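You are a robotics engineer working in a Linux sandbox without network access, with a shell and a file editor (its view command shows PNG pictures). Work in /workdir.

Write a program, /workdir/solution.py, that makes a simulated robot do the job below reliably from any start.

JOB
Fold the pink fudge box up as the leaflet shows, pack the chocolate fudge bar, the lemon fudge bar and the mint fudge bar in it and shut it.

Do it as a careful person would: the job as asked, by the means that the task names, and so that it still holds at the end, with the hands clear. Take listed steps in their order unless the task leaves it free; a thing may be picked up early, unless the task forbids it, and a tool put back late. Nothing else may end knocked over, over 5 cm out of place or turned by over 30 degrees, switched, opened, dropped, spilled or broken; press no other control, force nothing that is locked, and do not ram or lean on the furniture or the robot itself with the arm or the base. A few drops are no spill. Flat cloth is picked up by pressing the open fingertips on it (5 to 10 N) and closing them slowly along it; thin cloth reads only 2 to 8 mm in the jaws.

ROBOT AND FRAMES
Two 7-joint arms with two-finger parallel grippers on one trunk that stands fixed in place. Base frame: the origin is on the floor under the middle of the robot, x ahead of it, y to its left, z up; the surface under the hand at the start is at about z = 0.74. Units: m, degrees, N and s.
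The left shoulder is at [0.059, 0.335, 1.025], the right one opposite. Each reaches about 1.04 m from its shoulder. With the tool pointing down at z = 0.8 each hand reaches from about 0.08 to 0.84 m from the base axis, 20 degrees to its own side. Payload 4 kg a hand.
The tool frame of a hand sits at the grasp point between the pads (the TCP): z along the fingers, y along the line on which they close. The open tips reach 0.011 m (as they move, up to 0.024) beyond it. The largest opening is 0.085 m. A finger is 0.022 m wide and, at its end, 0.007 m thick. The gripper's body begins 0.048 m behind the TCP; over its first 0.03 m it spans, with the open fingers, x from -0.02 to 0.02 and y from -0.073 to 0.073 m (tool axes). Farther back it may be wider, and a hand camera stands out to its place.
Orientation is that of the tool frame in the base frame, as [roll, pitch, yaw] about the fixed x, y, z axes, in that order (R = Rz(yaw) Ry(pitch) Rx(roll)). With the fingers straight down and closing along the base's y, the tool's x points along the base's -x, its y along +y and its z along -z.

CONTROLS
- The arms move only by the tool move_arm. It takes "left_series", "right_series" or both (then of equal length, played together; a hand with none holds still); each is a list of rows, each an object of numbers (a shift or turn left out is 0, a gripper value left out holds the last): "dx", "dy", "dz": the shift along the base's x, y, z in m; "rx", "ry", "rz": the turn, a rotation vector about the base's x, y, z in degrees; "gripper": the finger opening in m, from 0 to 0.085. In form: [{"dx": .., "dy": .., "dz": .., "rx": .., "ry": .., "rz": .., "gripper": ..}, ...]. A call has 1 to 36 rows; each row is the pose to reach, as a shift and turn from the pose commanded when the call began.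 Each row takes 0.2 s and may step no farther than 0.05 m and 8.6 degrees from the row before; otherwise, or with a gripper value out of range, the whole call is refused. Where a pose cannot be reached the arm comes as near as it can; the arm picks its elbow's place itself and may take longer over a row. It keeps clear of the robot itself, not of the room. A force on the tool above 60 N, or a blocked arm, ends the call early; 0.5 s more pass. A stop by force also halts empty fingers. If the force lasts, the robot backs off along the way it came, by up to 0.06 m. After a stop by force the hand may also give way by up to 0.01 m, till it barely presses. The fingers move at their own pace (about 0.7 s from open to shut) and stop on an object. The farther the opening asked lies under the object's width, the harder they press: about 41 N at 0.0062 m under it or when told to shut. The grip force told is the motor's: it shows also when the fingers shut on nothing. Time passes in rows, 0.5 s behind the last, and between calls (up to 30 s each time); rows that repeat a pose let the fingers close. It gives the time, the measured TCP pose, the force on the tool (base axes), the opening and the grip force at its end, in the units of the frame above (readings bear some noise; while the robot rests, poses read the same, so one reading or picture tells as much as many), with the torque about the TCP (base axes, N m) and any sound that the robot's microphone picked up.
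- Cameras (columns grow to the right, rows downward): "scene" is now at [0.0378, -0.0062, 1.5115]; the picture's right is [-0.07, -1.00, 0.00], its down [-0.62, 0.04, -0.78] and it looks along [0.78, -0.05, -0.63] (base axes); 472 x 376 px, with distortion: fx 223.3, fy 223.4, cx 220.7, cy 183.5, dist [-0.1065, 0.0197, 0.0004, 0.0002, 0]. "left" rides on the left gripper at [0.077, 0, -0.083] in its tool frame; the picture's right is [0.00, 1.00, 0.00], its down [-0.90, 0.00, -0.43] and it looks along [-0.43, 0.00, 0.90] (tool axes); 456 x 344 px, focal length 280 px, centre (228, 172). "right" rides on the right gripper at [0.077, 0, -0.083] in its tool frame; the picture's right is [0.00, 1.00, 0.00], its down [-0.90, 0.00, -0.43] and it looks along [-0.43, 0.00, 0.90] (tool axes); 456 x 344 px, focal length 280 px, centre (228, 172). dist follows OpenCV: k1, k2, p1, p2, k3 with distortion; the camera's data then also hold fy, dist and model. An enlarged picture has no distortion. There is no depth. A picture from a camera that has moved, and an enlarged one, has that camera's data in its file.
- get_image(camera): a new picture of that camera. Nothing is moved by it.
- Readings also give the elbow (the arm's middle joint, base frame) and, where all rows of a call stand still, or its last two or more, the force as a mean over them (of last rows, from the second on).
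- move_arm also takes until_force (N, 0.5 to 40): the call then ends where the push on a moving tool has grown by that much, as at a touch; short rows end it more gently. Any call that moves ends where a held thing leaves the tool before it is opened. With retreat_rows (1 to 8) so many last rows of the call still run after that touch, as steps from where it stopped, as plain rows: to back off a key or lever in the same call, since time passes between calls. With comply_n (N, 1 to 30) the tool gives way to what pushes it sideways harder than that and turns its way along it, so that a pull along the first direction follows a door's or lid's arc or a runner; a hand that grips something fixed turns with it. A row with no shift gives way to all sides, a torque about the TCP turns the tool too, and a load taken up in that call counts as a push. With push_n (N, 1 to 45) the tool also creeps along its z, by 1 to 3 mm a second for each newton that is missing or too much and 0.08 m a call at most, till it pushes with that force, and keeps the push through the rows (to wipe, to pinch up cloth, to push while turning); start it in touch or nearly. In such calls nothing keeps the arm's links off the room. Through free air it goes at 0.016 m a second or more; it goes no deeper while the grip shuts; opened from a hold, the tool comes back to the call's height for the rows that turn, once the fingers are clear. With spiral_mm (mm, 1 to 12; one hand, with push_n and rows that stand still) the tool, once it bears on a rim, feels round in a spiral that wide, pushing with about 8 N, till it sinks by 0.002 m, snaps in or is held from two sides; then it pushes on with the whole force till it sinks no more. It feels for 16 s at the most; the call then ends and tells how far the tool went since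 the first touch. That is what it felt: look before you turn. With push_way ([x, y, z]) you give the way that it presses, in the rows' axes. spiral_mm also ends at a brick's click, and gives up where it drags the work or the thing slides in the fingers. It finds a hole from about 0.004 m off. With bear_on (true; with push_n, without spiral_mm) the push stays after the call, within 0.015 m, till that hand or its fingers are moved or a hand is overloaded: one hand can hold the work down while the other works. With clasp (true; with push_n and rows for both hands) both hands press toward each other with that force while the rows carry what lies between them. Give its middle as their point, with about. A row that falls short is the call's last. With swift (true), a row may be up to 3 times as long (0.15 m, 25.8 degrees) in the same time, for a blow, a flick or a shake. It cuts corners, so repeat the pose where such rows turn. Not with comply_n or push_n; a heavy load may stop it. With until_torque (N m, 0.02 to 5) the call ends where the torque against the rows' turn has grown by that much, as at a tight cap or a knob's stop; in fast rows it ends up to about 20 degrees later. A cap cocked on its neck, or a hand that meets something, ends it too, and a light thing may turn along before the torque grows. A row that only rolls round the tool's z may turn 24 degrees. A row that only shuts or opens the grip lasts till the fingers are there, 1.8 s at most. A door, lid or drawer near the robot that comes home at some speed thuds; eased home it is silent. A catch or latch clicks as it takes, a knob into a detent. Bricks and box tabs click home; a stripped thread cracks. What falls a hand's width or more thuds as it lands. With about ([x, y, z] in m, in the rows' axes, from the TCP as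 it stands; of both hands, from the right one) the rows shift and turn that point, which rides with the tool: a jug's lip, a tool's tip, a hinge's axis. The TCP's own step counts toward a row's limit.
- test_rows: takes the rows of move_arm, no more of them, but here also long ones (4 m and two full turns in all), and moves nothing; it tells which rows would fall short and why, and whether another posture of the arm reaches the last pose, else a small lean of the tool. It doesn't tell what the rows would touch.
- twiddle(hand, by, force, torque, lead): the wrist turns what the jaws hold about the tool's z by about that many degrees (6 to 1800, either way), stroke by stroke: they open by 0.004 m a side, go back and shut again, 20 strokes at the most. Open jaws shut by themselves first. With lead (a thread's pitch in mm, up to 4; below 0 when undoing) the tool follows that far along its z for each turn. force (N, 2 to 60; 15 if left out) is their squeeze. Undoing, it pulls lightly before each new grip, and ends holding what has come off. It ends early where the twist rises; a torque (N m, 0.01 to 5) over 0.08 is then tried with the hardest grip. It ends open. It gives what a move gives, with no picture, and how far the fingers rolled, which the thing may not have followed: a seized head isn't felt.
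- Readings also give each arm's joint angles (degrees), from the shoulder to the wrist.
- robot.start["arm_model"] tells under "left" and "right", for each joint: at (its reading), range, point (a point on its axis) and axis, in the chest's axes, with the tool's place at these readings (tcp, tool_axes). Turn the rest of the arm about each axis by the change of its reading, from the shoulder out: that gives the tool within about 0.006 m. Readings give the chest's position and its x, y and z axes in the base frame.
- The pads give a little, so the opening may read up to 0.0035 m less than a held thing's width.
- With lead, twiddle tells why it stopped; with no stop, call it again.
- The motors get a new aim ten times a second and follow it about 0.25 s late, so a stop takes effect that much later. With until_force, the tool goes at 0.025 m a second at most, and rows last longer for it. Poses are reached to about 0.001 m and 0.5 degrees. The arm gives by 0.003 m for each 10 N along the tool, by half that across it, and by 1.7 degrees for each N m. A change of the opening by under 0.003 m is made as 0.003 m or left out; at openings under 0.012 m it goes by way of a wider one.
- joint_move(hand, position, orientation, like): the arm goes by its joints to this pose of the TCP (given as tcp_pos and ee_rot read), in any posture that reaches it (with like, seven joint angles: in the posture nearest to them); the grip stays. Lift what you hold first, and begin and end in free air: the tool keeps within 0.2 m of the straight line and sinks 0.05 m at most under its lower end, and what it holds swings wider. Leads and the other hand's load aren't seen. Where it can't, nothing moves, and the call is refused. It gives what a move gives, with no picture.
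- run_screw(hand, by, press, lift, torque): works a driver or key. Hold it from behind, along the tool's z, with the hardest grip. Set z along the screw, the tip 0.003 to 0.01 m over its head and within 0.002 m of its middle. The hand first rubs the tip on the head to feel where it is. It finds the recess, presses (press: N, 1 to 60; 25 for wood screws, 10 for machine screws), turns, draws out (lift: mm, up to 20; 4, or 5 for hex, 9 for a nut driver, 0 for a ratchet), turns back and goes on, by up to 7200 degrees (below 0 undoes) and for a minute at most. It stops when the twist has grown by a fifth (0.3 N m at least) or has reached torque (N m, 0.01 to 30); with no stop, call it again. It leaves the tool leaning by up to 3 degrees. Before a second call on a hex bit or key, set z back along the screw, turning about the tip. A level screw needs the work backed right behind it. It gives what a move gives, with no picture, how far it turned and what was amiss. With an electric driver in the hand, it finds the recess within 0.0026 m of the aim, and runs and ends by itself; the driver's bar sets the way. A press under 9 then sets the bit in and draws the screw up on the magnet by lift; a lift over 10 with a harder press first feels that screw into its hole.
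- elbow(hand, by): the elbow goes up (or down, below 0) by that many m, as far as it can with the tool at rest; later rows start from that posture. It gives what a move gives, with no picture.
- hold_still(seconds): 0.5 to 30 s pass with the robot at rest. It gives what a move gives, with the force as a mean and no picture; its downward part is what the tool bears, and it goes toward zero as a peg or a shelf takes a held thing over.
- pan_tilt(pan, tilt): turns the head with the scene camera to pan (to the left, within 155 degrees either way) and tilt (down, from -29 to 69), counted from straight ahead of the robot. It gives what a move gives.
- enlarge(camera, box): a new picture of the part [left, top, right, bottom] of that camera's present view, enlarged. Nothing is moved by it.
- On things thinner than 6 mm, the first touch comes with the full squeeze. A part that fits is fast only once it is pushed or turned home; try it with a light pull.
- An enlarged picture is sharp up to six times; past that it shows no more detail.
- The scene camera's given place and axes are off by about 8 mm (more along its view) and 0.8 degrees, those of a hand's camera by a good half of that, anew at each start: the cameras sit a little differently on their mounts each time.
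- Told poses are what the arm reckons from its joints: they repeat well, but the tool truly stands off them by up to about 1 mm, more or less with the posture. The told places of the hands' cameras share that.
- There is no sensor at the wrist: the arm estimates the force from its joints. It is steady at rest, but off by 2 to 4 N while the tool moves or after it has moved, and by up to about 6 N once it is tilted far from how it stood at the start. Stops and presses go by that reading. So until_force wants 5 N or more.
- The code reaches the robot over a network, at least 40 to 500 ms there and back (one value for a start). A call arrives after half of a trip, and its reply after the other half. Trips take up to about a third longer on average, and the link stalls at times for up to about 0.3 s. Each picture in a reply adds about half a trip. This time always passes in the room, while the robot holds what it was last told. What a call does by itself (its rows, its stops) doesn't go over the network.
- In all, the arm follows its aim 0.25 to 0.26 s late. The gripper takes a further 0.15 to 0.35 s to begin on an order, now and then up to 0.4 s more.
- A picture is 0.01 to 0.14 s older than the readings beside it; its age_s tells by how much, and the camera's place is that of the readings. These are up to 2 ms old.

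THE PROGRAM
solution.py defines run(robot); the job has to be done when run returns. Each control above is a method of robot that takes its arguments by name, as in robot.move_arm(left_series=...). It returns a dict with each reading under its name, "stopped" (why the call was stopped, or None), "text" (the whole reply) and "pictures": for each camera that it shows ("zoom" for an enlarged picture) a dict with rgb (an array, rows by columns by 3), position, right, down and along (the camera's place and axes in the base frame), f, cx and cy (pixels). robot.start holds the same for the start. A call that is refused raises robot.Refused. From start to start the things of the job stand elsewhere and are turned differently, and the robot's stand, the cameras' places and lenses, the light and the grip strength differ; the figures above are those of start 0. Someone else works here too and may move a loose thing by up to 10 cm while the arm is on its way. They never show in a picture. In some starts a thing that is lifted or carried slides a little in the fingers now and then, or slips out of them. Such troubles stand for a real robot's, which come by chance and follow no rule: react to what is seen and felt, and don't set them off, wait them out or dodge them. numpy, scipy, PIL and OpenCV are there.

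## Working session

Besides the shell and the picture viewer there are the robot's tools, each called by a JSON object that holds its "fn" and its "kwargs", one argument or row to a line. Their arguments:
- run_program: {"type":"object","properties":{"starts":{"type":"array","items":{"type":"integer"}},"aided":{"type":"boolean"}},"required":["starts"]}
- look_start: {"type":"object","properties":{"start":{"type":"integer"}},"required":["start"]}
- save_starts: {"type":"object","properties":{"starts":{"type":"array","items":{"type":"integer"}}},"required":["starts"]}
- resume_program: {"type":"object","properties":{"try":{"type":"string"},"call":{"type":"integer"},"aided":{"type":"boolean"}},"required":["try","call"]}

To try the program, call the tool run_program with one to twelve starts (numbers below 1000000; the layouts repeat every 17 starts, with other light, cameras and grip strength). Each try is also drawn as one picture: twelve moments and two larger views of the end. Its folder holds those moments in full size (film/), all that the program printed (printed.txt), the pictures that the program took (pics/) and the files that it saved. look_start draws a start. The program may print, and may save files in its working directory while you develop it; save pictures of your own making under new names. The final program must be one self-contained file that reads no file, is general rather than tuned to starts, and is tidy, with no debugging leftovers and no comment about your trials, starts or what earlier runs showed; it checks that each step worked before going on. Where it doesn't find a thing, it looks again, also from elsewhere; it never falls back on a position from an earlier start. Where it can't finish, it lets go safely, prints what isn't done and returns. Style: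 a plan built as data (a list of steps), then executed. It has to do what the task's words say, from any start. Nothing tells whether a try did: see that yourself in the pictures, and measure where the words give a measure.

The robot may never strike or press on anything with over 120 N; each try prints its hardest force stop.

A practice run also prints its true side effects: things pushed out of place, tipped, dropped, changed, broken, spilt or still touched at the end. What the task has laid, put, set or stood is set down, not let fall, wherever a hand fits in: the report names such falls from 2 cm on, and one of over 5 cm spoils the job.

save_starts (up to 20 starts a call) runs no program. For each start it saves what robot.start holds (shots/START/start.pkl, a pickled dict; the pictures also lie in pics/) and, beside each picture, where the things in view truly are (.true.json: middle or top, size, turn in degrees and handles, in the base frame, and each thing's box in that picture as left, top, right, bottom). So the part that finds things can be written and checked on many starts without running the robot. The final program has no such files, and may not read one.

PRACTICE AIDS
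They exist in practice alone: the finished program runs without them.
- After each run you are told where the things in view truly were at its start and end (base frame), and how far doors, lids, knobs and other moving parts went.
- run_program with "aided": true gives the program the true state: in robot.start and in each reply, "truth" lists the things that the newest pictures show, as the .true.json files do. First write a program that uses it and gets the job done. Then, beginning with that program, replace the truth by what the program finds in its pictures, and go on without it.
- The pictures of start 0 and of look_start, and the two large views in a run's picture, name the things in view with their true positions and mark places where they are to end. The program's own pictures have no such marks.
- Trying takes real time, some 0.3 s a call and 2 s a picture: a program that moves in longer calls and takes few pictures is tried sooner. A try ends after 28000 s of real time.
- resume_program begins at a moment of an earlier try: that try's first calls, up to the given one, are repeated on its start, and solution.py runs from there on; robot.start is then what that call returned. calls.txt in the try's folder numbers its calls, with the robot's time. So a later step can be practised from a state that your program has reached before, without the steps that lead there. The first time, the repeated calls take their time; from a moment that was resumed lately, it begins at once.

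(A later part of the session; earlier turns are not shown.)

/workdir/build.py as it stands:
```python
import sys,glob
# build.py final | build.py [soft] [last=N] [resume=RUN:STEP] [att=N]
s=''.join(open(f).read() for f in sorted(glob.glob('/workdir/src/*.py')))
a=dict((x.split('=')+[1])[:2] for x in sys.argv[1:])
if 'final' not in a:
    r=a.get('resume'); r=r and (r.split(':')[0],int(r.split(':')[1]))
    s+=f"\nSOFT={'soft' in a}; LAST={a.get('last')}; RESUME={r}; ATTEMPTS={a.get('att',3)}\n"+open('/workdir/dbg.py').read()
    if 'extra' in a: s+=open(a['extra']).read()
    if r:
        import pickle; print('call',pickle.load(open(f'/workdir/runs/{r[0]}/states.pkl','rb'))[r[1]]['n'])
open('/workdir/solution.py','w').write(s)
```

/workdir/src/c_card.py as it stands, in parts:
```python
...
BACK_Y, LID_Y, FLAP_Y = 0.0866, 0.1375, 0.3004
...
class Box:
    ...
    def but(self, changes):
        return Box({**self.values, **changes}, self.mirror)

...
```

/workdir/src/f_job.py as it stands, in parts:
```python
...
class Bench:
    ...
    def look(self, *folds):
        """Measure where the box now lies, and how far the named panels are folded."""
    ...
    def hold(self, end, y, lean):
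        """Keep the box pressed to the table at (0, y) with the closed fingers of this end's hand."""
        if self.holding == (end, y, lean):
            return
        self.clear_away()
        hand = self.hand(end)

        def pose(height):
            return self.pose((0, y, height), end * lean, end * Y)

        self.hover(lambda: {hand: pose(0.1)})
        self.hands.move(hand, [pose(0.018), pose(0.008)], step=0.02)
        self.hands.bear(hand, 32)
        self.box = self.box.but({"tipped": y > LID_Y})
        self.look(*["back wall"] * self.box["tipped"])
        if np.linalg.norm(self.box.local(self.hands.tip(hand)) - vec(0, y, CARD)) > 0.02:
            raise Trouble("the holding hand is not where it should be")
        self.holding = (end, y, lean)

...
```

{"fn": "run_program", "kwargs": {
  "starts": [0,1,2,3,7,12],
  "aided": true
}}

```text
start 0: the program ran to its end; ended at 155 s after 80 calls; force stops 0; side effects: fudge box is still touched; picture: runs/052_start0/film.png
truly, at the start (base frame, m): pink fudge box middle [0.633, 0.13, 0.741], turned 179.0 degrees; chocolate fudge bar middle [0.792, 0.218, 0.753], turned -78.0 degrees; pink fudge box inside top [0.633, 0.128, 0.743], turned 179.0 degrees; lemon fudge bar middle [0.806, 0.066, 0.753], turned -89.0 degrees; mint fudge bar middle [0.816, -0.294, 0.753], turned 15.0 degrees; pink fudge box right lid wing middle [0.531, -0.09, 0.741], turned to 0.0 degrees (shut 90.0, open 0.0); pink fudge box lid flap middle [0.626, -0.192, 0.741], turned to 0.0 degrees (shut 90.0, open 0.0); pink fudge box lid middle [0.628, -0.089, 0.741], turned to 0.0 degrees (shut 90.0, open 0.0); pink fudge box right front ear middle [0.528, 0.245, 0.741], turned to -0.0 degrees (shut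 90.0, open 0.0); pink fudge box right side middle [0.525, 0.132, 0.741], turned to -0.0 degrees (shut 90.0, open 0.0); pink fudge box right back ear middle [0.523, 0.021, 0.741], turned to 0.0 degrees (shut 90.0, open 0.0); pink fudge box front wall middle [0.635, 0.242, 0.741], turned to -0.0 degrees (shut 90.0, open 0.0); cake pillar middle [0.53, -0.395, 0.767], turned -90.0 degrees; pink fudge box wall top middle [0.636, 0.271, 0.741], turned to -0.0 degrees (shut 90.0, open 0.0); cake pillar middle [0.598, -0.395, 0.767], turned -90.0 degrees; pink fudge box inner wall middle [0.636, 0.3, 0.741], turned to -0.0 degrees (shut 90.0, open 0.0)
truly, at the end (base frame, m): pink fudge box middle [0.551, 0.131, 0.741], turned 179.0 degrees; chocolate fudge bar middle [0.792, 0.218, 0.753], turned -78.0 degrees; pink fudge box inside top [0.551, 0.13, 0.743], turned 179.0 degrees; lemon fudge bar middle [0.806, 0.066, 0.753], turned -89.0 degrees; mint fudge bar middle [0.816, -0.294, 0.753], turned 15.0 degrees; pink fudge box back wall middle [0.549, 0.019, 0.741], turned to 0.2 degrees (shut 90.0, open 0.0); pink fudge box left side middle [0.636, 0.13, 0.767], turned to 83.3 degrees (shut 90.0, open 0.0); pink fudge box right side middle [0.468, 0.133, 0.767], turned to 86.4 degrees (shut 90.0, open 0.0); pink fudge box left back ear middle [0.634, 0.018, 0.767], turned to -0.7 degrees (shut 90.0, open 0.0); pink fudge box right back ear middle [0.46, 0.022, 0.766], turned to -12.5 degrees (shut 90.0, open 0.0); pink fudge box front wall middle [0.553, 0.244, 0.742], turned to 0.2 degrees (shut 90.0, open 0.0); pink fudge box left front ear middle [0.638, 0.242, 0.767], turned to -0.7 degrees (shut 90.0, open 0.0); pink fudge box right front ear middle [0.464, 0.245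, 0.767], turned to -12.5 degrees (shut 90.0, open 0.0); pink fudge box wall top middle [0.554, 0.273, 0.742], turned to 0.0 degrees (shut 90.0, open 0.0); pink fudge box lid middle [0.547, -0.088, 0.742], turned to -0.2 degrees (shut 90.0, open 0.0); pink fudge box inner wall middle [0.554, 0.301, 0.742], turned to 0.1 degrees (shut 90.0, open 0.0)
truly, parts that move: pink fudge box right lid wing turns from 90 (shut) to 0 (open) degrees: 0 at the start, 0 to 0.4 on the way, 0.4 at the end; pink fudge box lid flap turns from 90 (shut) to 0 (open) degrees: 0 at the start, 0 to 0.3 on the way, 0.3 at the end; pink fudge box lid turns from 90 (shut) to 0 (open) degrees: 0 at the start, -0.4 to 0.1 on the way, -0.2 at the end; pink fudge box right front ear turns from 90 (shut) to 0 (open) degrees: -0 at the start, -27.9 to 0.1 on the way, -12.5 at the end; pink fudge box right side turns from 90 (shut) to 0 (open) degrees: -0 at the start, -0 to 146.7 on the way, 86.4 at the end; pink fudge box right back ear turns from 90 (shut) to 0 (open) degrees: 0 at the start, -27.9 to 0.1 on the way, -12.5 at the end; pink fudge box front wall turns from 90 (shut) to 0 (open) degrees: -0 at the start, -0 to 0.4 on the way, 0.2 at the end; pink fudge box wall top turns from 90 (shut) to 0 (open) degrees: -0 at the start, -0 to -0 on the way, 0 at the end
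[80] Traceback (most recent call last):
  File "solution.py", line 1388, in run
    if not carry_out(job,*step): print('GAVE UP at',k,step[0]); break
           ~~~~~~~~~^^^^^^^^^^^
  File "solution.py", line 1284, in carry_out
    action(job, *details)
    ~~~~~~^^^^^^^^^^^^^^^
  File "solution.py", line 955, in fold_ear
    self.hold(-end, -0.02 * end, 25)
    ~~~~~~~~~^^^^^^^^^^^^^^^^^^^^^^^
  File "solution.py", line 810, in hold
    self.look(*["back wall"] * self.box["tipped"])
               ~~~~~~~~~~~~~~^~~~~~~~~~~~~~~~~~~~
TypeError: can't multiply sequence by non-int of type 'numpy.bool'

[80] t=155 err [-0.2 -0.7] -0.0 nbe=-12 nfe=-12 ns=86 fs=83

start 1: the program ran to its end; ended at 172 s after 72 calls; force stops 0; side effects: fudge box is still touched; picture: runs/052_start1/film.png
truly, at the start (base frame, m): pink fudge box middle [0.518, 0.077, 0.741], turned 168.0 degrees; chocolate fudge bar middle [0.742, 0.264, 0.753], turned -86.0 degrees; pink fudge box inside top [0.518, 0.075, 0.743], turned 168.0 degrees; lemon fudge bar middle [0.748, 0.076, 0.753], turned -96.0 degrees; mint fudge bar middle [0.74, -0.176, 0.753], turned 96.0 degrees; pink fudge box left lid wing middle [0.565, -0.161, 0.741], turned to 0.0 degrees (shut 90.0, open 0.0); pink fudge box lid middle [0.471, -0.137, 0.741], turned to -0.0 degrees (shut 90.0, open 0.0); pink fudge box lid flap middle [0.449, -0.237, 0.741], turned to 0.0 degrees (shut 90.0, open 0.0); pink fudge box back wall middle [0.494, -0.033, 0.741], turned to -0.0 degrees (shut 90.0, open 0.0); pink fudge box left back ear middle [0.599, -0.055, 0.741], turned to 0.0 degrees (shut 90.0, open 0.0); pink fudge box right lid wing middle [0.376, -0.12, 0.741], turned to 0.0 degrees (shut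 90.0, open 0.0); cake pillar middle [0.548, -0.345, 0.767], turned -90.0 degrees; cake pillar middle [0.48, -0.345, 0.767], turned -90.0 degrees; pink fudge box wall top middle [0.548, 0.215, 0.741], turned to -0.0 degrees (shut 90.0, open 0.0); pink fudge box right front ear middle [0.438, 0.21, 0.741], turned to -0.0 degrees (shut 90.0, open 0.0); pink fudge box inner wall middle [0.554, 0.242, 0.741], turned to -0.0 degrees (shut 90.0, open 0.0)
truly, at the end (base frame, m): pink fudge box middle [0.502, 0.078, 0.741], turned 178.0 degrees; chocolate fudge bar middle [0.742, 0.264, 0.753], turned -86.0 degrees; pink fudge box inside top [0.502, 0.076, 0.743], turned 178.0 degrees; lemon fudge bar middle [0.748, 0.076, 0.753], turned -96.0 degrees; mint fudge bar middle [0.74, -0.176, 0.753], turned 96.0 degrees; pink fudge box back wall middle [0.498, -0.034, 0.741], turned to 0.1 degrees (shut 90.0, open 0.0); pink fudge box right side middle [0.419, 0.08, 0.767], turned to 86.3 degrees (shut 90.0, open 0.0); pink fudge box left side middle [0.586, 0.075, 0.767], turned to 84.2 degrees (shut 90.0, open 0.0); pink fudge box left back ear middle [0.585, -0.036, 0.766], turned to -6.0 degrees (shut 90.0, open 0.0); pink fudge box right back ear middle [0.409, -0.031, 0.766], turned to -12.4 degrees (shut 90.0, open 0.0); pink fudge box front wall middle [0.505, 0.19, 0.742], turned to 0.2 degrees (shut 90.0, open 0.0); pink fudge box right front ear middle [0.416, 0.192, 0.767], turned to -12.4 degrees (shut 90.0, open 0.0); pink fudge box left front ear middle [0.592, 0.188, 0.767], turned to -6.1 degrees (shut 90.0, open 0.0); pink fudge box wall top middle [0.506, 0.219, 0.742], turned to 0.1 degrees (shut 90.0, open 0.0); pink fudge box lid middle [0.495, -0.141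, 0.742], turned to -0.1 degrees (shut 90.0, open 0.0); pink fudge box inner wall middle [0.507, 0.247, 0.742], turned to 0.1 degrees (shut 90.0, open 0.0)
truly, parts that move: pink fudge box left lid wing turns from 90 (shut) to 0 (open) degrees: 0 at the start, 0 to 0.4 on the way, 0.4 at the end; pink fudge box lid turns from 90 (shut) to 0 (open) degrees: -0 at the start, -0.4 to -0 on the way, -0.1 at the end; pink fudge box lid flap turns from 90 (shut) to 0 (open) degrees: 0 at the start, 0 to 0.3 on the way, 0.2 at the end; pink fudge box back wall turns from 90 (shut) to 0 (open) degrees: -0 at the start, -0 to 0.4 on the way, 0.1 at the end; pink fudge box left back ear turns from 90 (shut) to 0 (open) degrees: 0 at the start, -18.4 to 0.1 on the way, -6 at the end; pink fudge box right lid wing turns from 90 (shut) to 0 (open) degrees: 0 at the start, 0 to 0.1 on the way, 0.1 at the end; pink fudge box wall top turns from 90 (shut) to 0 (open) degrees: -0 at the start, -0 to 0.1 on the way, 0.1 at the end; pink fudge box right front ear turns from 90 (shut) to 0 (open) degrees: -0 at the start, -27.9 to -0 on the way, -12.4 at the end
[72] Traceback (most recent call last):
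  File "solution.py", line 1388, in run
    if not carry_out(job,*step): print('GAVE UP at',k,step[0]); break
           ~~~~~~~~~^^^^^^^^^^^
  File "solution.py", line 1284, in carry_out
    action(job, *details)
    ~~~~~~^^^^^^^^^^^^^^^
  File "solution.py", line 955, in fold_ear
    self.hold(-end, -0.02 * end, 25)
    ~~~~~~~~~^^^^^^^^^^^^^^^^^^^^^^^
  File "solution.py", line 810, in hold
    self.look(*["back wall"] * self.box["tipped"])
               ~~~~~~~~~~~~~~^~~~~~~~~~~~~~~~~~~~
TypeError: can't multiply sequence by non-int of type 'numpy.bool'

[72] t=172 err [-1.9  0.1] -0.5 fbe=-6 nbe=-12 fs=84 ns=86 ffe=-6 nfe=-12

start 2: the program ran to its end; ended at 180 s after 74 calls; force stops 0; side effects: fudge box is still touched; picture: runs/052_start2/film.png
truly, at the start (base frame, m): pink fudge box middle [0.589, -0.007, 0.741], turned 155.0 degrees; chocolate fudge bar middle [0.796, 0.187, 0.753], turned -78.0 degrees; pink fudge box inside top [0.588, -0.008, 0.743], turned 155.0 degrees; lemon fudge bar middle [0.813, -0.008, 0.753], turned -88.0 degrees; mint fudge bar middle [0.794, -0.137, 0.753], turned -72.0 degrees; pink fudge box right front ear middle [0.54, 0.141, 0.741], turned to -0.0 degrees (shut 90.0, open 0.0); pink fudge box right lid wing middle [0.406, -0.166, 0.741], turned to 0.0 degrees (shut 90.0, open 0.0); pink fudge box lid middle [0.494, -0.205, 0.741], turned to -0.0 degrees (shut 90.0, open 0.0); pink fudge box inner wall middle [0.662, 0.146, 0.741], turned to -0.0 degrees (shut 90.0, open 0.0); pink fudge box right side middle [0.492, 0.039, 0.741], turned to -0.0 degrees (shut 90.0, open 0.0); pink fudge box wall top middle [0.649, 0.121, 0.741], turned to -0.0 degrees (shut 90.0, open 0.0); pink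 fudge box front wall middle [0.637, 0.095, 0.741], turned to -0.0 degrees (shut 90.0, open 0.0); pink fudge box lid flap middle [0.45, -0.297, 0.741], turned to 0.0 degrees (shut 90.0, open 0.0); pink fudge box right back ear middle [0.444, -0.062, 0.741], turned to 0.0 degrees (shut 90.0, open 0.0); pink fudge box back wall middle [0.54, -0.108, 0.741], turned to -0.0 degrees (shut 90.0, open 0.0); pink fudge box left lid wing middle [0.58, -0.249, 0.741], turned to 0.0 degrees (shut 90.0, open 0.0)
truly, at the end (base frame, m): pink fudge box middle [0.555, 0.074, 0.741], turned 178.0 degrees; chocolate fudge bar middle [0.796, 0.187, 0.753], turned -78.0 degrees; pink fudge box inside top [0.555, 0.072, 0.743], turned 178.0 degrees; lemon fudge bar middle [0.813, -0.008, 0.753], turned -88.0 degrees; mint fudge bar middle [0.794, -0.137, 0.753], turned -72.0 degrees; pink fudge box back wall middle [0.551, -0.039, 0.741], turned to 0.2 degrees (shut 90.0, open 0.0); pink fudge box right side middle [0.472, 0.076, 0.767], turned to 85.9 degrees (shut 90.0, open 0.0); pink fudge box left side middle [0.639, 0.071, 0.767], turned to 83.9 degrees (shut 90.0, open 0.0); pink fudge box left back ear middle [0.638, -0.041, 0.766], turned to -5.1 degrees (shut 90.0, open 0.0); pink fudge box right back ear middle [0.463, -0.035, 0.766], turned to -11.1 degrees (shut 90.0, open 0.0); pink fudge box front wall middle [0.558, 0.186, 0.742], turned to 0.2 degrees (shut 90.0, open 0.0); pink fudge box left front ear middle [0.645, 0.183, 0.767], turned to -5.2 degrees (shut 90.0, open 0.0); pink fudge box right front ear middle [0.469, 0.188, 0.767], turned to -11.1 degrees (shut 90.0, open 0.0); pink fudge box wall top middle [0.559, 0.215, 0.742], turned to -0.1 degrees (shut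 90.0, open 0.0); pink fudge box lid middle [0.548, -0.146, 0.742], turned to -0.1 degrees (shut 90.0, open 0.0); pink fudge box inner wall middle [0.56, 0.243, 0.742], turned to 0.1 degrees (shut 90.0, open 0.0)
truly, parts that move: pink fudge box right front ear turns from 90 (shut) to 0 (open) degrees: -0 at the start, -25.7 to 0.2 on the way, -11.1 at the end; pink fudge box right lid wing turns from 90 (shut) to 0 (open) degrees: 0 at the start, 0 to 0.3 on the way, 0.3 at the end; pink fudge box lid turns from 90 (shut) to 0 (open) degrees: -0 at the start, -0.4 to -0 on the way, -0.1 at the end; pink fudge box inner wall turns from 90 (shut) to 0 (open) degrees: -0 at the start, -0 to 0.3 on the way, 0.1 at the end; pink fudge box right side turns from 90 (shut) to 0 (open) degrees: -0 at the start, -0 to 145.4 on the way, 85.9 at the end; pink fudge box wall top turns from 90 (shut) to 0 (open) degrees: -0 at the start, -0.2 to -0 on the way, -0.1 at the end; pink fudge box front wall turns from 90 (shut) to 0 (open) degrees: -0 at the start, -0 to 0.3 on the way, 0.2 at the end; pink fudge box lid flap turns from 90 (shut) to 0 (open) degrees: 0 at the start, 0 to 0.2 on the way, 0.2 at the end
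[74] Traceback (most recent call last):
  File "solution.py", line 1388, in run
    if not carry_out(job,*step): print('GAVE UP at',k,step[0]); break
           ~~~~~~~~~^^^^^^^^^^^
  File "solution.py", line 1284, in carry_out
    action(job, *details)
    ~~~~~~^^^^^^^^^^^^^^^
  File "solution.py", line 955, in fold_ear
    self.hold(-end, -0.02 * end, 25)
    ~~~~~~~~~^^^^^^^^^^^^^^^^^^^^^^^
  File "solution.py", line 810, in hold
    self.look(*["back wall"] * self.box["tipped"])
               ~~~~~~~~~~~~~~^~~~~~~~~~~~~~~~~~~~
TypeError: can't multiply sequence by non-int of type 'numpy.bool'

[74] t=180 err [-3.  -1.6] -0.4 nbe=-11 fbe=-5 ns=86 fs=84 nfe=-11 ffe=-5

start 3: the program ran to its end; ended at 155 s after 78 calls; force stops 0; side effects: fudge box is still touched; picture: runs/052_start3/film.png
truly, at the start (base frame, m): pink fudge box middle [0.539, 0.253, 0.741], turned -179.0 degrees; chocolate fudge bar middle [0.695, 0.277, 0.753], turned -85.0 degrees; pink fudge box inside top [0.539, 0.252, 0.743], turned -179.0 degrees; lemon fudge bar middle [0.696, 0.121, 0.753], turned -95.0 degrees; mint fudge bar middle [0.695, -0.029, 0.753], turned -90.0 degrees; pink fudge box right lid wing middle [0.448, 0.028, 0.741], turned to 0.0 degrees (shut 90.0, open 0.0); pink fudge box front wall middle [0.536, 0.366, 0.741], turned to -0.0 degrees (shut 90.0, open 0.0); pink fudge box wall top middle [0.536, 0.394, 0.741], turned to -0.0 degrees (shut 90.0, open 0.0); pink fudge box inner wall middle [0.535, 0.423, 0.741], turned to -0.0 degrees (shut 90.0, open 0.0); pink fudge box right front ear middle [0.429, 0.363, 0.741], turned to -0.0 degrees (shut 90.0, open 0.0); pink fudge box right back ear middle [0.435, 0.139, 0.741],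 turned to 0.0 degrees (shut 90.0, open 0.0); pink fudge box left front ear middle [0.643, 0.368, 0.741], turned to -0.0 degrees (shut 90.0, open 0.0); pink fudge box lid middle [0.545, 0.034, 0.741], turned to 0.0 degrees (shut 90.0, open 0.0); pink fudge box right side middle [0.432, 0.251, 0.741], turned to -0.0 degrees (shut 90.0, open 0.0); pink fudge box lid flap middle [0.547, -0.068, 0.741], turned to 0.0 degrees (shut 90.0, open 0.0); pink fudge box left side middle [0.646, 0.256, 0.741], turned to -0.0 degrees (shut 90.0, open 0.0)
truly, at the end (base frame, m): pink fudge box middle [0.449, 0.256, 0.741], turned 179.0 degrees; chocolate fudge bar middle [0.695, 0.277, 0.753], turned -85.0 degrees; pink fudge box inside top [0.448, 0.254, 0.743], turned 179.0 degrees; lemon fudge bar middle [0.696, 0.121, 0.753], turned -95.0 degrees; mint fudge bar middle [0.695, -0.029, 0.753], turned -90.0 degrees; pink fudge box back wall middle [0.446, 0.144, 0.741], turned to 0.2 degrees (shut 90.0, open 0.0); pink fudge box left side middle [0.532, 0.254, 0.767], turned to 84.9 degrees (shut 90.0, open 0.0); pink fudge box right side middle [0.365, 0.257, 0.767], turned to 86.6 degrees (shut 90.0, open 0.0); pink fudge box left back ear middle [0.535, 0.143, 0.766], turned to -8.8 degrees (shut 90.0, open 0.0); pink fudge box right back ear middle [0.357, 0.146, 0.766], turned to -12.6 degrees (shut 90.0, open 0.0); pink fudge box front wall middle [0.451, 0.368, 0.742], turned to 0.1 degrees (shut 90.0, open 0.0); pink fudge box left front ear middle [0.539, 0.366, 0.767], turned to -8.8 degrees (shut 90.0, open 0.0); pink fudge box right front ear middle [0.361, 0.369, 0.767], turned to -12.6 degrees (shut 90.0, open 0.0); pink fudge box wall top middle [0.451, 0.397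, 0.742], turned to 0.0 degrees (shut 90.0, open 0.0); pink fudge box lid middle [0.445, 0.037, 0.742], turned to -0.2 degrees (shut 90.0, open 0.0); pink fudge box inner wall middle [0.452, 0.425, 0.742], turned to 0.1 degrees (shut 90.0, open 0.0)
truly, parts that move: pink fudge box right lid wing turns from 90 (shut) to 0 (open) degrees: 0 at the start, 0 to 0.6 on the way, 0.6 at the end; pink fudge box front wall turns from 90 (shut) to 0 (open) degrees: -0 at the start, -0 to 0.3 on the way, 0.1 at the end; pink fudge box wall top turns from 90 (shut) to 0 (open) degrees: -0 at the start, -0 to 0.2 on the way, 0 at the end; pink fudge box inner wall turns from 90 (shut) to 0 (open) degrees: -0 at the start, -0 to 0.1 on the way, 0.1 at the end; pink fudge box right front ear turns from 90 (shut) to 0 (open) degrees: -0 at the start, -27.9 to 0.2 on the way, -12.6 at the end; pink fudge box right back ear turns from 90 (shut) to 0 (open) degrees: 0 at the start, -27.9 to 0.2 on the way, -12.6 at the end; pink fudge box left front ear turns from 90 (shut) to 0 (open) degrees: -0 at the start, -22.7 to 0.1 on the way, -8.8 at the end; pink fudge box lid turns from 90 (shut) to 0 (open) degrees: 0 at the start, -0.4 to 0.1 on the way, -0.2 at the end
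[78] Traceback (most recent call last):
  File "solution.py", line 1388, in run
    if not carry_out(job,*step): print('GAVE UP at',k,step[0]); break
           ~~~~~~~~~^^^^^^^^^^^
  File "solution.py", line 1284, in carry_out
    action(job, *details)
    ~~~~~~^^^^^^^^^^^^^^^
  File "solution.py", line 955, in fold_ear
    self.hold(-end, -0.02 * end, 25)
    ~~~~~~~~~^^^^^^^^^^^^^^^^^^^^^^^
  File "solution.py", line 810, in hold
    self.look(*["back wall"] * self.box["tipped"])
               ~~~~~~~~~~~~~~^~~~~~~~~~~~~~~~~~~~
TypeError: can't multiply sequence by non-int of type 'numpy.bool'

[78] t=155 err [ 0.3 -1.7] -0.0 nfe=-13 nbe=-13 fbe=-9 ns=87 fs=85 ffe=-9

start 7: the program ran to its end; ended at 152 s after 74 calls; force stops 0; side effects: fudge box is still touched; picture: runs/052_start7/film.png
truly, at the start (base frame, m): pink fudge box middle [0.537, 0.165, 0.741], turned 21.0 degrees; chocolate fudge bar middle [0.73, 0.133, 0.753], turned 130.0 degrees; pink fudge box inside top [0.536, 0.166, 0.743], turned 21.0 degrees; lemon fudge bar middle [0.725, -0.094, 0.753], turned 83.0 degrees; mint fudge bar middle [0.598, -0.132, 0.753], turned 103.0 degrees; cake pillar middle [0.48, -0.345, 0.767], turned -90.0 degrees; cake pillar middle [0.548, -0.345, 0.767], turned -90.0 degrees; pink fudge box back wall middle [0.498, 0.27, 0.741], turned to 0.0 degrees (shut 90.0, open 0.0); pink fudge box lid middle [0.46, 0.37, 0.741], turned to 0.0 degrees (shut 90.0, open 0.0); cake pillar middle [0.48, -0.407, 0.767], turned -90.0 degrees; cake pillar middle [0.548, -0.407, 0.767], turned -90.0 degrees; pink fudge box left back ear middle [0.398, 0.232, 0.741], turned to 0.0 degrees (shut 90.0, open 0.0); pink fudge box left lid wing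 middle [0.368, 0.339, 0.741], turned to 0.0 degrees (shut 90.0, open 0.0); pink fudge box left front ear middle [0.477, 0.022, 0.741], turned to -0.0 degrees (shut 90.0, open 0.0); pink fudge box inner wall middle [0.597, 0.006, 0.741], turned to 0.0 degrees (shut 90.0, open 0.0); pink fudge box right lid wing middle [0.549, 0.407, 0.741], turned to 0.0 degrees (shut 90.0, open 0.0)
truly, at the end (base frame, m): pink fudge box middle [0.512, 0.165, 0.741], turned -1.0 degrees; chocolate fudge bar middle [0.73, 0.133, 0.753], turned 130.0 degrees; pink fudge box inside top [0.512, 0.167, 0.743], turned -1.0 degrees; lemon fudge bar middle [0.725, -0.094, 0.753], turned 83.0 degrees; mint fudge bar middle [0.598, -0.132, 0.753], turned 103.0 degrees; pink fudge box back wall middle [0.513, 0.278, 0.741], turned to 0.1 degrees (shut 90.0, open 0.0); pink fudge box left side middle [0.429, 0.166, 0.767], turned to 86.3 degrees (shut 90.0, open 0.0); pink fudge box right side middle [0.596, 0.165, 0.767], turned to 84.5 degrees (shut 90.0, open 0.0); pink fudge box right back ear middle [0.601, 0.276, 0.766], turned to -7.9 degrees (shut 90.0, open 0.0); pink fudge box left back ear middle [0.424, 0.277, 0.766], turned to -12.6 degrees (shut 90.0, open 0.0); pink fudge box front wall middle [0.511, 0.053, 0.742], turned to 0.1 degrees (shut 90.0, open 0.0); pink fudge box right front ear middle [0.599, 0.052, 0.767], turned to -7.9 degrees (shut 90.0, open 0.0); pink fudge box left front ear middle [0.421, 0.055, 0.767], turned to -12.5 degrees (shut 90.0, open 0.0); pink fudge box wall top middle [0.51, 0.024, 0.742], turned to -0.1 degrees (shut 90.0, open 0.0); pink fudge box lid middle [0.514, 0.385, 0.742], turned to -0.1 degrees (shut 90.0, open 0.0); pink fudge box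 inner wall middle [0.51, -0.004, 0.742], turned to 0.2 degrees (shut 90.0, open 0.0)
truly, parts that move: pink fudge box back wall turns from 90 (shut) to 0 (open) degrees: 0 at the start, 0 to 0.1 on the way, 0.1 at the end; pink fudge box lid turns from 90 (shut) to 0 (open) degrees: 0 at the start, -0.1 to 0 on the way, -0.1 at the end; pink fudge box left back ear turns from 90 (shut) to 0 (open) degrees: 0 at the start, -27.9 to 0.4 on the way, -12.6 at the end; pink fudge box left lid wing turns from 90 (shut) to 0 (open) degrees: 0 at the start, 0 to 0.2 on the way, 0.2 at the end; pink fudge box left front ear turns from 90 (shut) to 0 (open) degrees: -0 at the start, -27.9 to -0 on the way, -12.5 at the end; pink fudge box inner wall turns from 90 (shut) to 0 (open) degrees: 0 at the start, 0 to 0.2 on the way, 0.2 at the end; pink fudge box right lid wing turns from 90 (shut) to 0 (open) degrees: 0 at the start, 0 to 0.4 on the way, 0.4 at the end; pink fudge box lid flap turns from 90 (shut) to 0 (open) degrees: -0 at the start, -0 to 0.2 on the way, 0.2 at the end
[74] Traceback (most recent call last):
  File "solution.py", line 1388, in run
    if not carry_out(job,*step): print('GAVE UP at',k,step[0]); break
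           ~~~~~~~~~^^^^^^^^^^^
  File "solution.py", line 1284, in carry_out
    action(job, *details)
    ~~~~~~^^^^^^^^^^^^^^^
  File "solution.py", line 955, in fold_ear
    self.hold(-end, -0.02 * end, 25)
    ~~~~~~~~~^^^^^^^^^^^^^^^^^^^^^^^
  File "solution.py", line 810, in hold
    self.look(*["back wall"] * self.box["tipped"])
               ~~~~~~~~~~~~~~^~~~~~~~~~~~~~~~~~~~
TypeError: can't multiply sequence by non-int of type 'numpy.bool'

[74] t=152 err [0.2 0.1] -0.8 nfe=-12 ns=86 fs=84 nbe=-13 ffe=-8 fbe=-8

start 12: the program ran to its end; ended at 183 s after 81 calls; force stops 0; side effects: fudge box is still touched; picture: runs/052_start12/film.png
truly, at the start (base frame, m): pink fudge box middle [0.606, 0.15, 0.741], turned 156.0 degrees; chocolate fudge bar middle [0.808, 0.321, 0.753], turned -80.0 degrees; pink fudge box inside top [0.605, 0.149, 0.743], turned 156.0 degrees; lemon fudge bar middle [0.795, 0.148, 0.753], turned -98.0 degrees; mint fudge bar middle [0.81, -0.059, 0.753], turned -94.0 degrees; cake pillar middle [0.53, -0.245, 0.767], turned -90.0 degrees; cake pillar middle [0.598, -0.245, 0.767], turned -90.0 degrees; pink fudge box lid flap middle [0.472, -0.143, 0.741], turned to 0.0 degrees (shut 90.0, open 0.0); pink fudge box left lid wing middle [0.602, -0.093, 0.741], turned to 0.0 degrees (shut 90.0, open 0.0); pink fudge box lid middle [0.515, -0.049, 0.741], turned to 0.0 degrees (shut 90.0, open 0.0); cake pillar middle [0.53, -0.307, 0.767], turned -90.0 degrees; cake pillar middle [0.598, -0.307, 0.767], turned -90.0 degrees; pink fudge box right lid wing middle [0.425, -0.012, 0.741], turned to 0.0 degrees (shut 90.0, open 0.0); pink fudge box right front ear middle [0.555, 0.297, 0.741], turned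 to -0.0 degrees (shut 90.0, open 0.0); pink fudge box back wall middle [0.559, 0.048, 0.741], turned to -0.0 degrees (shut 90.0, open 0.0); pink fudge box left back ear middle [0.657, 0.004, 0.741], turned to 0.0 degrees (shut 90.0, open 0.0)
truly, at the end (base frame, m): pink fudge box middle [0.551, 0.152, 0.741], turned 178.0 degrees; chocolate fudge bar middle [0.808, 0.321, 0.753], turned -80.0 degrees; pink fudge box inside top [0.551, 0.15, 0.743], turned 178.0 degrees; lemon fudge bar middle [0.795, 0.148, 0.753], turned -98.0 degrees; mint fudge bar middle [0.81, -0.059, 0.753], turned -94.0 degrees; pink fudge box back wall middle [0.548, 0.039, 0.741], turned to 0.2 degrees (shut 90.0, open 0.0); pink fudge box left side middle [0.635, 0.149, 0.767], turned to 83.9 degrees (shut 90.0, open 0.0); pink fudge box right side middle [0.468, 0.154, 0.767], turned to 86.7 degrees (shut 90.0, open 0.0); pink fudge box left back ear middle [0.635, 0.038, 0.766], turned to -5.0 degrees (shut 90.0, open 0.0); pink fudge box right back ear middle [0.459, 0.043, 0.766], turned to -12.8 degrees (shut 90.0, open 0.0); pink fudge box front wall middle [0.554, 0.264, 0.742], turned to 0.1 degrees (shut 90.0, open 0.0); pink fudge box left front ear middle [0.641, 0.262, 0.767], turned to -5.0 degrees (shut 90.0, open 0.0); pink fudge box right front ear middle [0.465, 0.266, 0.767], turned to -12.9 degrees (shut 90.0, open 0.0); pink fudge box wall top middle [0.555, 0.293, 0.742], turned to -0.0 degrees (shut 90.0, open 0.0); pink fudge box lid middle [0.545, -0.068, 0.742], turned to -0.1 degrees (shut 90.0, open 0.0); pink fudge box inner wall middle [0.556, 0.321, 0.742], turned to 0.1 degrees (shut 90.0, open 0.0)
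truly, parts that move: pink fudge box lid flap turns from 90 (shut) to 0 (open) degrees: 0 at the start, 0 to 0.2 on the way, 0.2 at the end; pink fudge box left lid wing turns from 90 (shut) to 0 (open) degrees: 0 at the start, 0 to 0.4 on the way, 0.4 at the end; pink fudge box lid turns from 90 (shut) to 0 (open) degrees: 0 at the start, -0.4 to 0.1 on the way, -0.1 at the end; pink fudge box right lid wing turns from 90 (shut) to 0 (open) degrees: 0 at the start, 0 to 0.2 on the way, 0.2 at the end; pink fudge box right front ear turns from 90 (shut) to 0 (open) degrees: -0 at the start, -27.9 to -0 on the way, -12.9 at the end; pink fudge box back wall turns from 90 (shut) to 0 (open) degrees: -0 at the start, -0 to 0.3 on the way, 0.2 at the end; pink fudge box left back ear turns from 90 (shut) to 0 (open) degrees: 0 at the start, -17.4 to 0.1 on the way, -5 at the end; pink fudge box right side turns from 90 (shut) to 0 (open) degrees: -0 at the start, -0 to 146.7 on the way, 86.7 at the end
[81] Traceback (most recent call last):
  File "solution.py", line 1388, in run
    if not carry_out(job,*step): print('GAVE UP at',k,step[0]); break
           ~~~~~~~~~^^^^^^^^^^^
  File "solution.py", line 1284, in carry_out
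    action(job, *details)
    ~~~~~~^^^^^^^^^^^^^^^
  File "solution.py", line 955, in fold_ear
    self.hold(-end, -0.02 * end, 25)
    ~~~~~~~~~^^^^^^^^^^^^^^^^^^^^^^^
  File "solution.py", line 810, in hold
    self.look(*["back wall"] * self.box["tipped"])
               ~~~~~~~~~~~~~~^~~~~~~~~~~~~~~~~~~~
TypeError: can't multiply sequence by non-int of type 'numpy.bool'

[81] t=183 err [-0.1 -2.3] -0.4 fbe=-5 nfe=-13 ns=87 nbe=-13 fs=84 ffe=-5
```

```bash
cd /workdir; python3 - <<'E'
s=open('src/f_job.py').read()
s=s.replace('''        self.box = self.box.but({"tipped": y > LID_Y})
        self.look(*["back wall"] * self.box["tipped"])
''','''        self.box = self.box.but({"tipped": y > LID_Y})
        self.look(*["back wall"] if self.box["tipped"] else [])
''')
open('src/f_job.py','w').write(s)
E
python3 build.py att=2
```

```text
(no output)
```

{"fn": "run_program", "kwargs": {
  "starts": [0,7],
  "aided": true
}}

```text
start 0: the program ran to its end; ended at 459 s after 202 calls; force stops 0; side effects: none; picture: runs/053_start0/film.png
truly, at the start (base frame, m): pink fudge box middle [0.633, 0.13, 0.741], turned 179.0 degrees; chocolate fudge bar middle [0.792, 0.218, 0.753], turned -78.0 degrees; pink fudge box inside top [0.633, 0.128, 0.743], turned 179.0 degrees; lemon fudge bar middle [0.806, 0.066, 0.753], turned -89.0 degrees; mint fudge bar middle [0.816, -0.294, 0.753], turned 15.0 degrees; pink fudge box right lid wing middle [0.531, -0.09, 0.741], turned to 0.0 degrees (shut 90.0, open 0.0); pink fudge box lid flap middle [0.626, -0.192, 0.741], turned to 0.0 degrees (shut 90.0, open 0.0); pink fudge box lid middle [0.628, -0.089, 0.741], turned to 0.0 degrees (shut 90.0, open 0.0); pink fudge box right front ear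 middle [0.528, 0.245, 0.741], turned to -0.0 degrees (shut 90.0, open 0.0); pink fudge box right side middle [0.525, 0.132, 0.741], turned to -0.0 degrees (shut 90.0, open 0.0); pink fudge box right back ear middle [0.523, 0.021, 0.741], turned to 0.0 degrees (shut 90.0, open 0.0); pink fudge box front wall middle [0.635, 0.242, 0.741], turned to -0.0 degrees (shut 90.0, open 0.0); cake pillar middle [0.53, -0.395, 0.767], turned -90.0 degrees; pink fudge box wall top middle [0.636, 0.271, 0.741], turned to -0.0 degrees (shut 90.0, open 0.0); cake pillar middle [0.598, -0.395, 0.767], turned -90.0 degrees; pink fudge box inner wall middle [0.636, 0.3, 0.741], turned to -0.0 degrees (shut 90.0, open 0.0)
truly, at the end (base frame, m): pink fudge box middle [0.555, 0.133, 0.741], turned -180.0 degrees; chocolate fudge bar middle [0.792, 0.218, 0.753], turned -78.0 degrees; pink fudge box inside top [0.555, 0.132, 0.743], turned -180.0 degrees; lemon fudge bar middle [0.806, 0.066, 0.753], turned -89.0 degrees; mint fudge bar middle [0.816, -0.294, 0.753], turned 15.0 degrees; cake pillar middle [0.53, -0.457, 0.767], turned -90.0 degrees; small cake tier middle [0.54, -0.535, 0.764], turned -90.0 degrees; cake pillar middle [0.53, -0.395, 0.767], turned -90.0 degrees; cake pillar middle [0.598, -0.457, 0.767], turned -90.0 degrees; cake pillar middle [0.598, -0.395, 0.767], turned -90.0 degrees; letter o tile middle [0.678, 0.493, 0.753], turned -81.0 degrees; letter r tile middle [0.678, 0.55, 0.753], turned -86.0 degrees; pink fudge box wall top middle [0.554, 0.252, 0.785], turned to 32.3 degrees (shut 90.0, open 0.0); pink fudge box inner wall middle [0.554, 0.229, 0.799], turned to 72.0 degrees (shut 90.0, open 0.0); pink fudge box right front ear middle [0.5, 0.217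, 0.769], turned to 88.7 degrees (shut 90.0, open 0.0); pink fudge box front wall middle [0.554, 0.236, 0.762], turned to 51.7 degrees (shut 90.0, open 0.0)
truly, parts that move: pink fudge box right lid wing turns from 90 (shut) to 0 (open) degrees: 0 at the start, 0 to 0.3 on the way, 0.3 at the end; pink fudge box lid flap turns from 90 (shut) to 0 (open) degrees: 0 at the start, 0 to 0.3 on the way, 0.3 at the end; pink fudge box lid turns from 90 (shut) to 0 (open) degrees: 0 at the start, -0.4 to 0.1 on the way, -0 at the end; pink fudge box right front ear turns from 90 (shut) to 0 (open) degrees: -0 at the start, -27.9 to 150.5 on the way, 88.7 at the end; pink fudge box right side turns from 90 (shut) to 0 (open) degrees: -0 at the start, -0 to 146.4 on the way, 86.9 at the end; pink fudge box right back ear turns from 90 (shut) to 0 (open) degrees: 0 at the start, -27.9 to 148.2 on the way, 87.2 at the end; pink fudge box front wall turns from 90 (shut) to 0 (open) degrees: -0 at the start, -0 to 91.5 on the way, 51.7 at the end; pink fudge box wall top turns from 90 (shut) to 0 (open) degrees: -0 at the start, -0 to 59.4 on the way, 32.3 at the end
[169] Could not roll the inner wall over and lock it: the front wall stands at 38 degrees only.
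[198] Could not roll the inner wall over and lock it: the front wall stands at 46 degrees only.
[202] GAVE UP at 9 roll the inner wall over and lock it
[202] t=459 err [2.9 1.8] -0.6 nbe=87 fbe=86 nfe=89 iw=72 ns=87 fw=52 wt=32 fs=85 ffe=86

start 7: the program ran to its end; ended at 505 s after 209 calls; force stops 1, the hardest at 60 N; side effects: none; picture: runs/053_start7/film.png
truly, at the start (base frame, m): pink fudge box middle [0.537, 0.165, 0.741], turned 21.0 degrees; chocolate fudge bar middle [0.73, 0.133, 0.753], turned 130.0 degrees; pink fudge box inside top [0.536, 0.166, 0.743], turned 21.0 degrees; lemon fudge bar middle [0.725, -0.094, 0.753], turned 83.0 degrees; mint fudge bar middle [0.598, -0.132, 0.753], turned 103.0 degrees; cake pillar middle [0.48, -0.345, 0.767], turned -90.0 degrees; cake pillar middle [0.548, -0.345, 0.767], turned -90.0 degrees; pink fudge box back wall middle [0.498, 0.27, 0.741], turned to 0.0 degrees (shut 90.0, open 0.0); pink fudge box lid middle [0.46, 0.37, 0.741], turned to 0.0 degrees (shut 90.0, open 0.0); cake pillar middle [0.48, -0.407, 0.767], turned -90.0 degrees; cake pillar middle [0.548, -0.407, 0.767], turned -90.0 degrees; pink fudge box left back ear middle [0.398, 0.232, 0.741], turned to 0.0 degrees (shut 90.0, open 0.0); pink fudge box left lid wing middle [0.368, 0.339, 0.741], turned to 0.0 degrees (shut 90.0, open 0.0); pink fudge box left front ear middle [0.477, 0.022, 0.741], turned to -0.0 degrees (shut 90.0, open 0.0); pink fudge box inner wall middle [0.597, 0.006, 0.741], turned to 0.0 degrees (shut 90.0, open 0.0); pink fudge box right lid wing middle [0.549, 0.407, 0.741], turned to 0.0 degrees (shut 90.0, open 0.0)
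truly, at the end (base frame, m): pink fudge box middle [0.478, 0.074, 0.741], turned -2.0 degrees; chocolate fudge bar middle [0.73, 0.133, 0.753], turned 130.0 degrees; pink fudge box inside top [0.478, 0.075, 0.743], turned -2.0 degrees; lemon fudge bar middle [0.725, -0.094, 0.753], turned 83.0 degrees; mint fudge bar middle [0.598, -0.132, 0.753], turned 103.0 degrees; small cake tier middle [0.49, -0.485, 0.764], turned -90.0 degrees; cake pillar middle [0.48, -0.407, 0.767], turned -90.0 degrees; pink fudge box lid flap middle [0.489, 0.395, 0.754], turned to 1.0 degrees (shut 90.0, open 0.0); cake pillar middle [0.548, -0.407, 0.767], turned -90.0 degrees; cake pillar middle [0.48, -0.345, 0.767], turned -90.0 degrees; cake pillar middle [0.548, -0.345, 0.767], turned -90.0 degrees; pink fudge box left lid wing middle [0.389, 0.299, 0.749], turned to 1.2 degrees (shut 90.0, open 0.0); letter o tile middle [0.628, 0.543, 0.753], turned -81.0 degrees; letter r tile middle [0.628, 0.6, 0.753], turned -86.0 degrees; pink fudge box lid middle [0.485, 0.293, 0.749], turned to -1.2 degrees (shut 90.0, open 0.0); medium cake tier middle [0.68, -0.42, 0.782], turned -70.0 degrees
truly, parts that move: pink fudge box back wall turns from 90 (shut) to 0 (open) degrees: 0 at the start, -1.9 to 22.3 on the way, 3.9 at the end; pink fudge box lid turns from 90 (shut) to 0 (open) degrees: 0 at the start, -1.2 to 10 on the way, -1.2 at the end; pink fudge box left back ear turns from 90 (shut) to 0 (open) degrees: 0 at the start, -26.9 to 150.2 on the way, 86.5 at the end; pink fudge box left lid wing turns from 90 (shut) to 0 (open) degrees: 0 at the start, 0 to 1.4 on the way, 1.2 at the end; pink fudge box left front ear turns from 90 (shut) to 0 (open) degrees: -0 at the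 start, -26.9 to 152.1 on the way, 90.9 at the end; pink fudge box inner wall turns from 90 (shut) to 0 (open) degrees: 0 at the start, -10.9 to 16.4 on the way, 7.2 at the end; pink fudge box right lid wing turns from 90 (shut) to 0 (open) degrees: 0 at the start, 0 to 0.7 on the way, 0.7 at the end; pink fudge box lid flap turns from 90 (shut) to 0 (open) degrees: -0 at the start, -0 to 1.1 on the way, 1 at the end
[168] Could not roll the inner wall over and lock it: stopped in row 5 (left hand): the force on the tool passed its limit at 60 N (the readings are from after the stop); the commanded pose is now the measured one.
[205] Could not roll the inner wall over and lock it: the front wall stands at 57 degrees only.
[209] GAVE UP at 9 roll the inner wall over and lock it
[209] t=505 err [12.3 -6.3] -1.4 nfe=91 iw=7 ns=70 fw=66 fs=68 bw=4 wt=30 nbe=86 ffe=91 fbe=70
```

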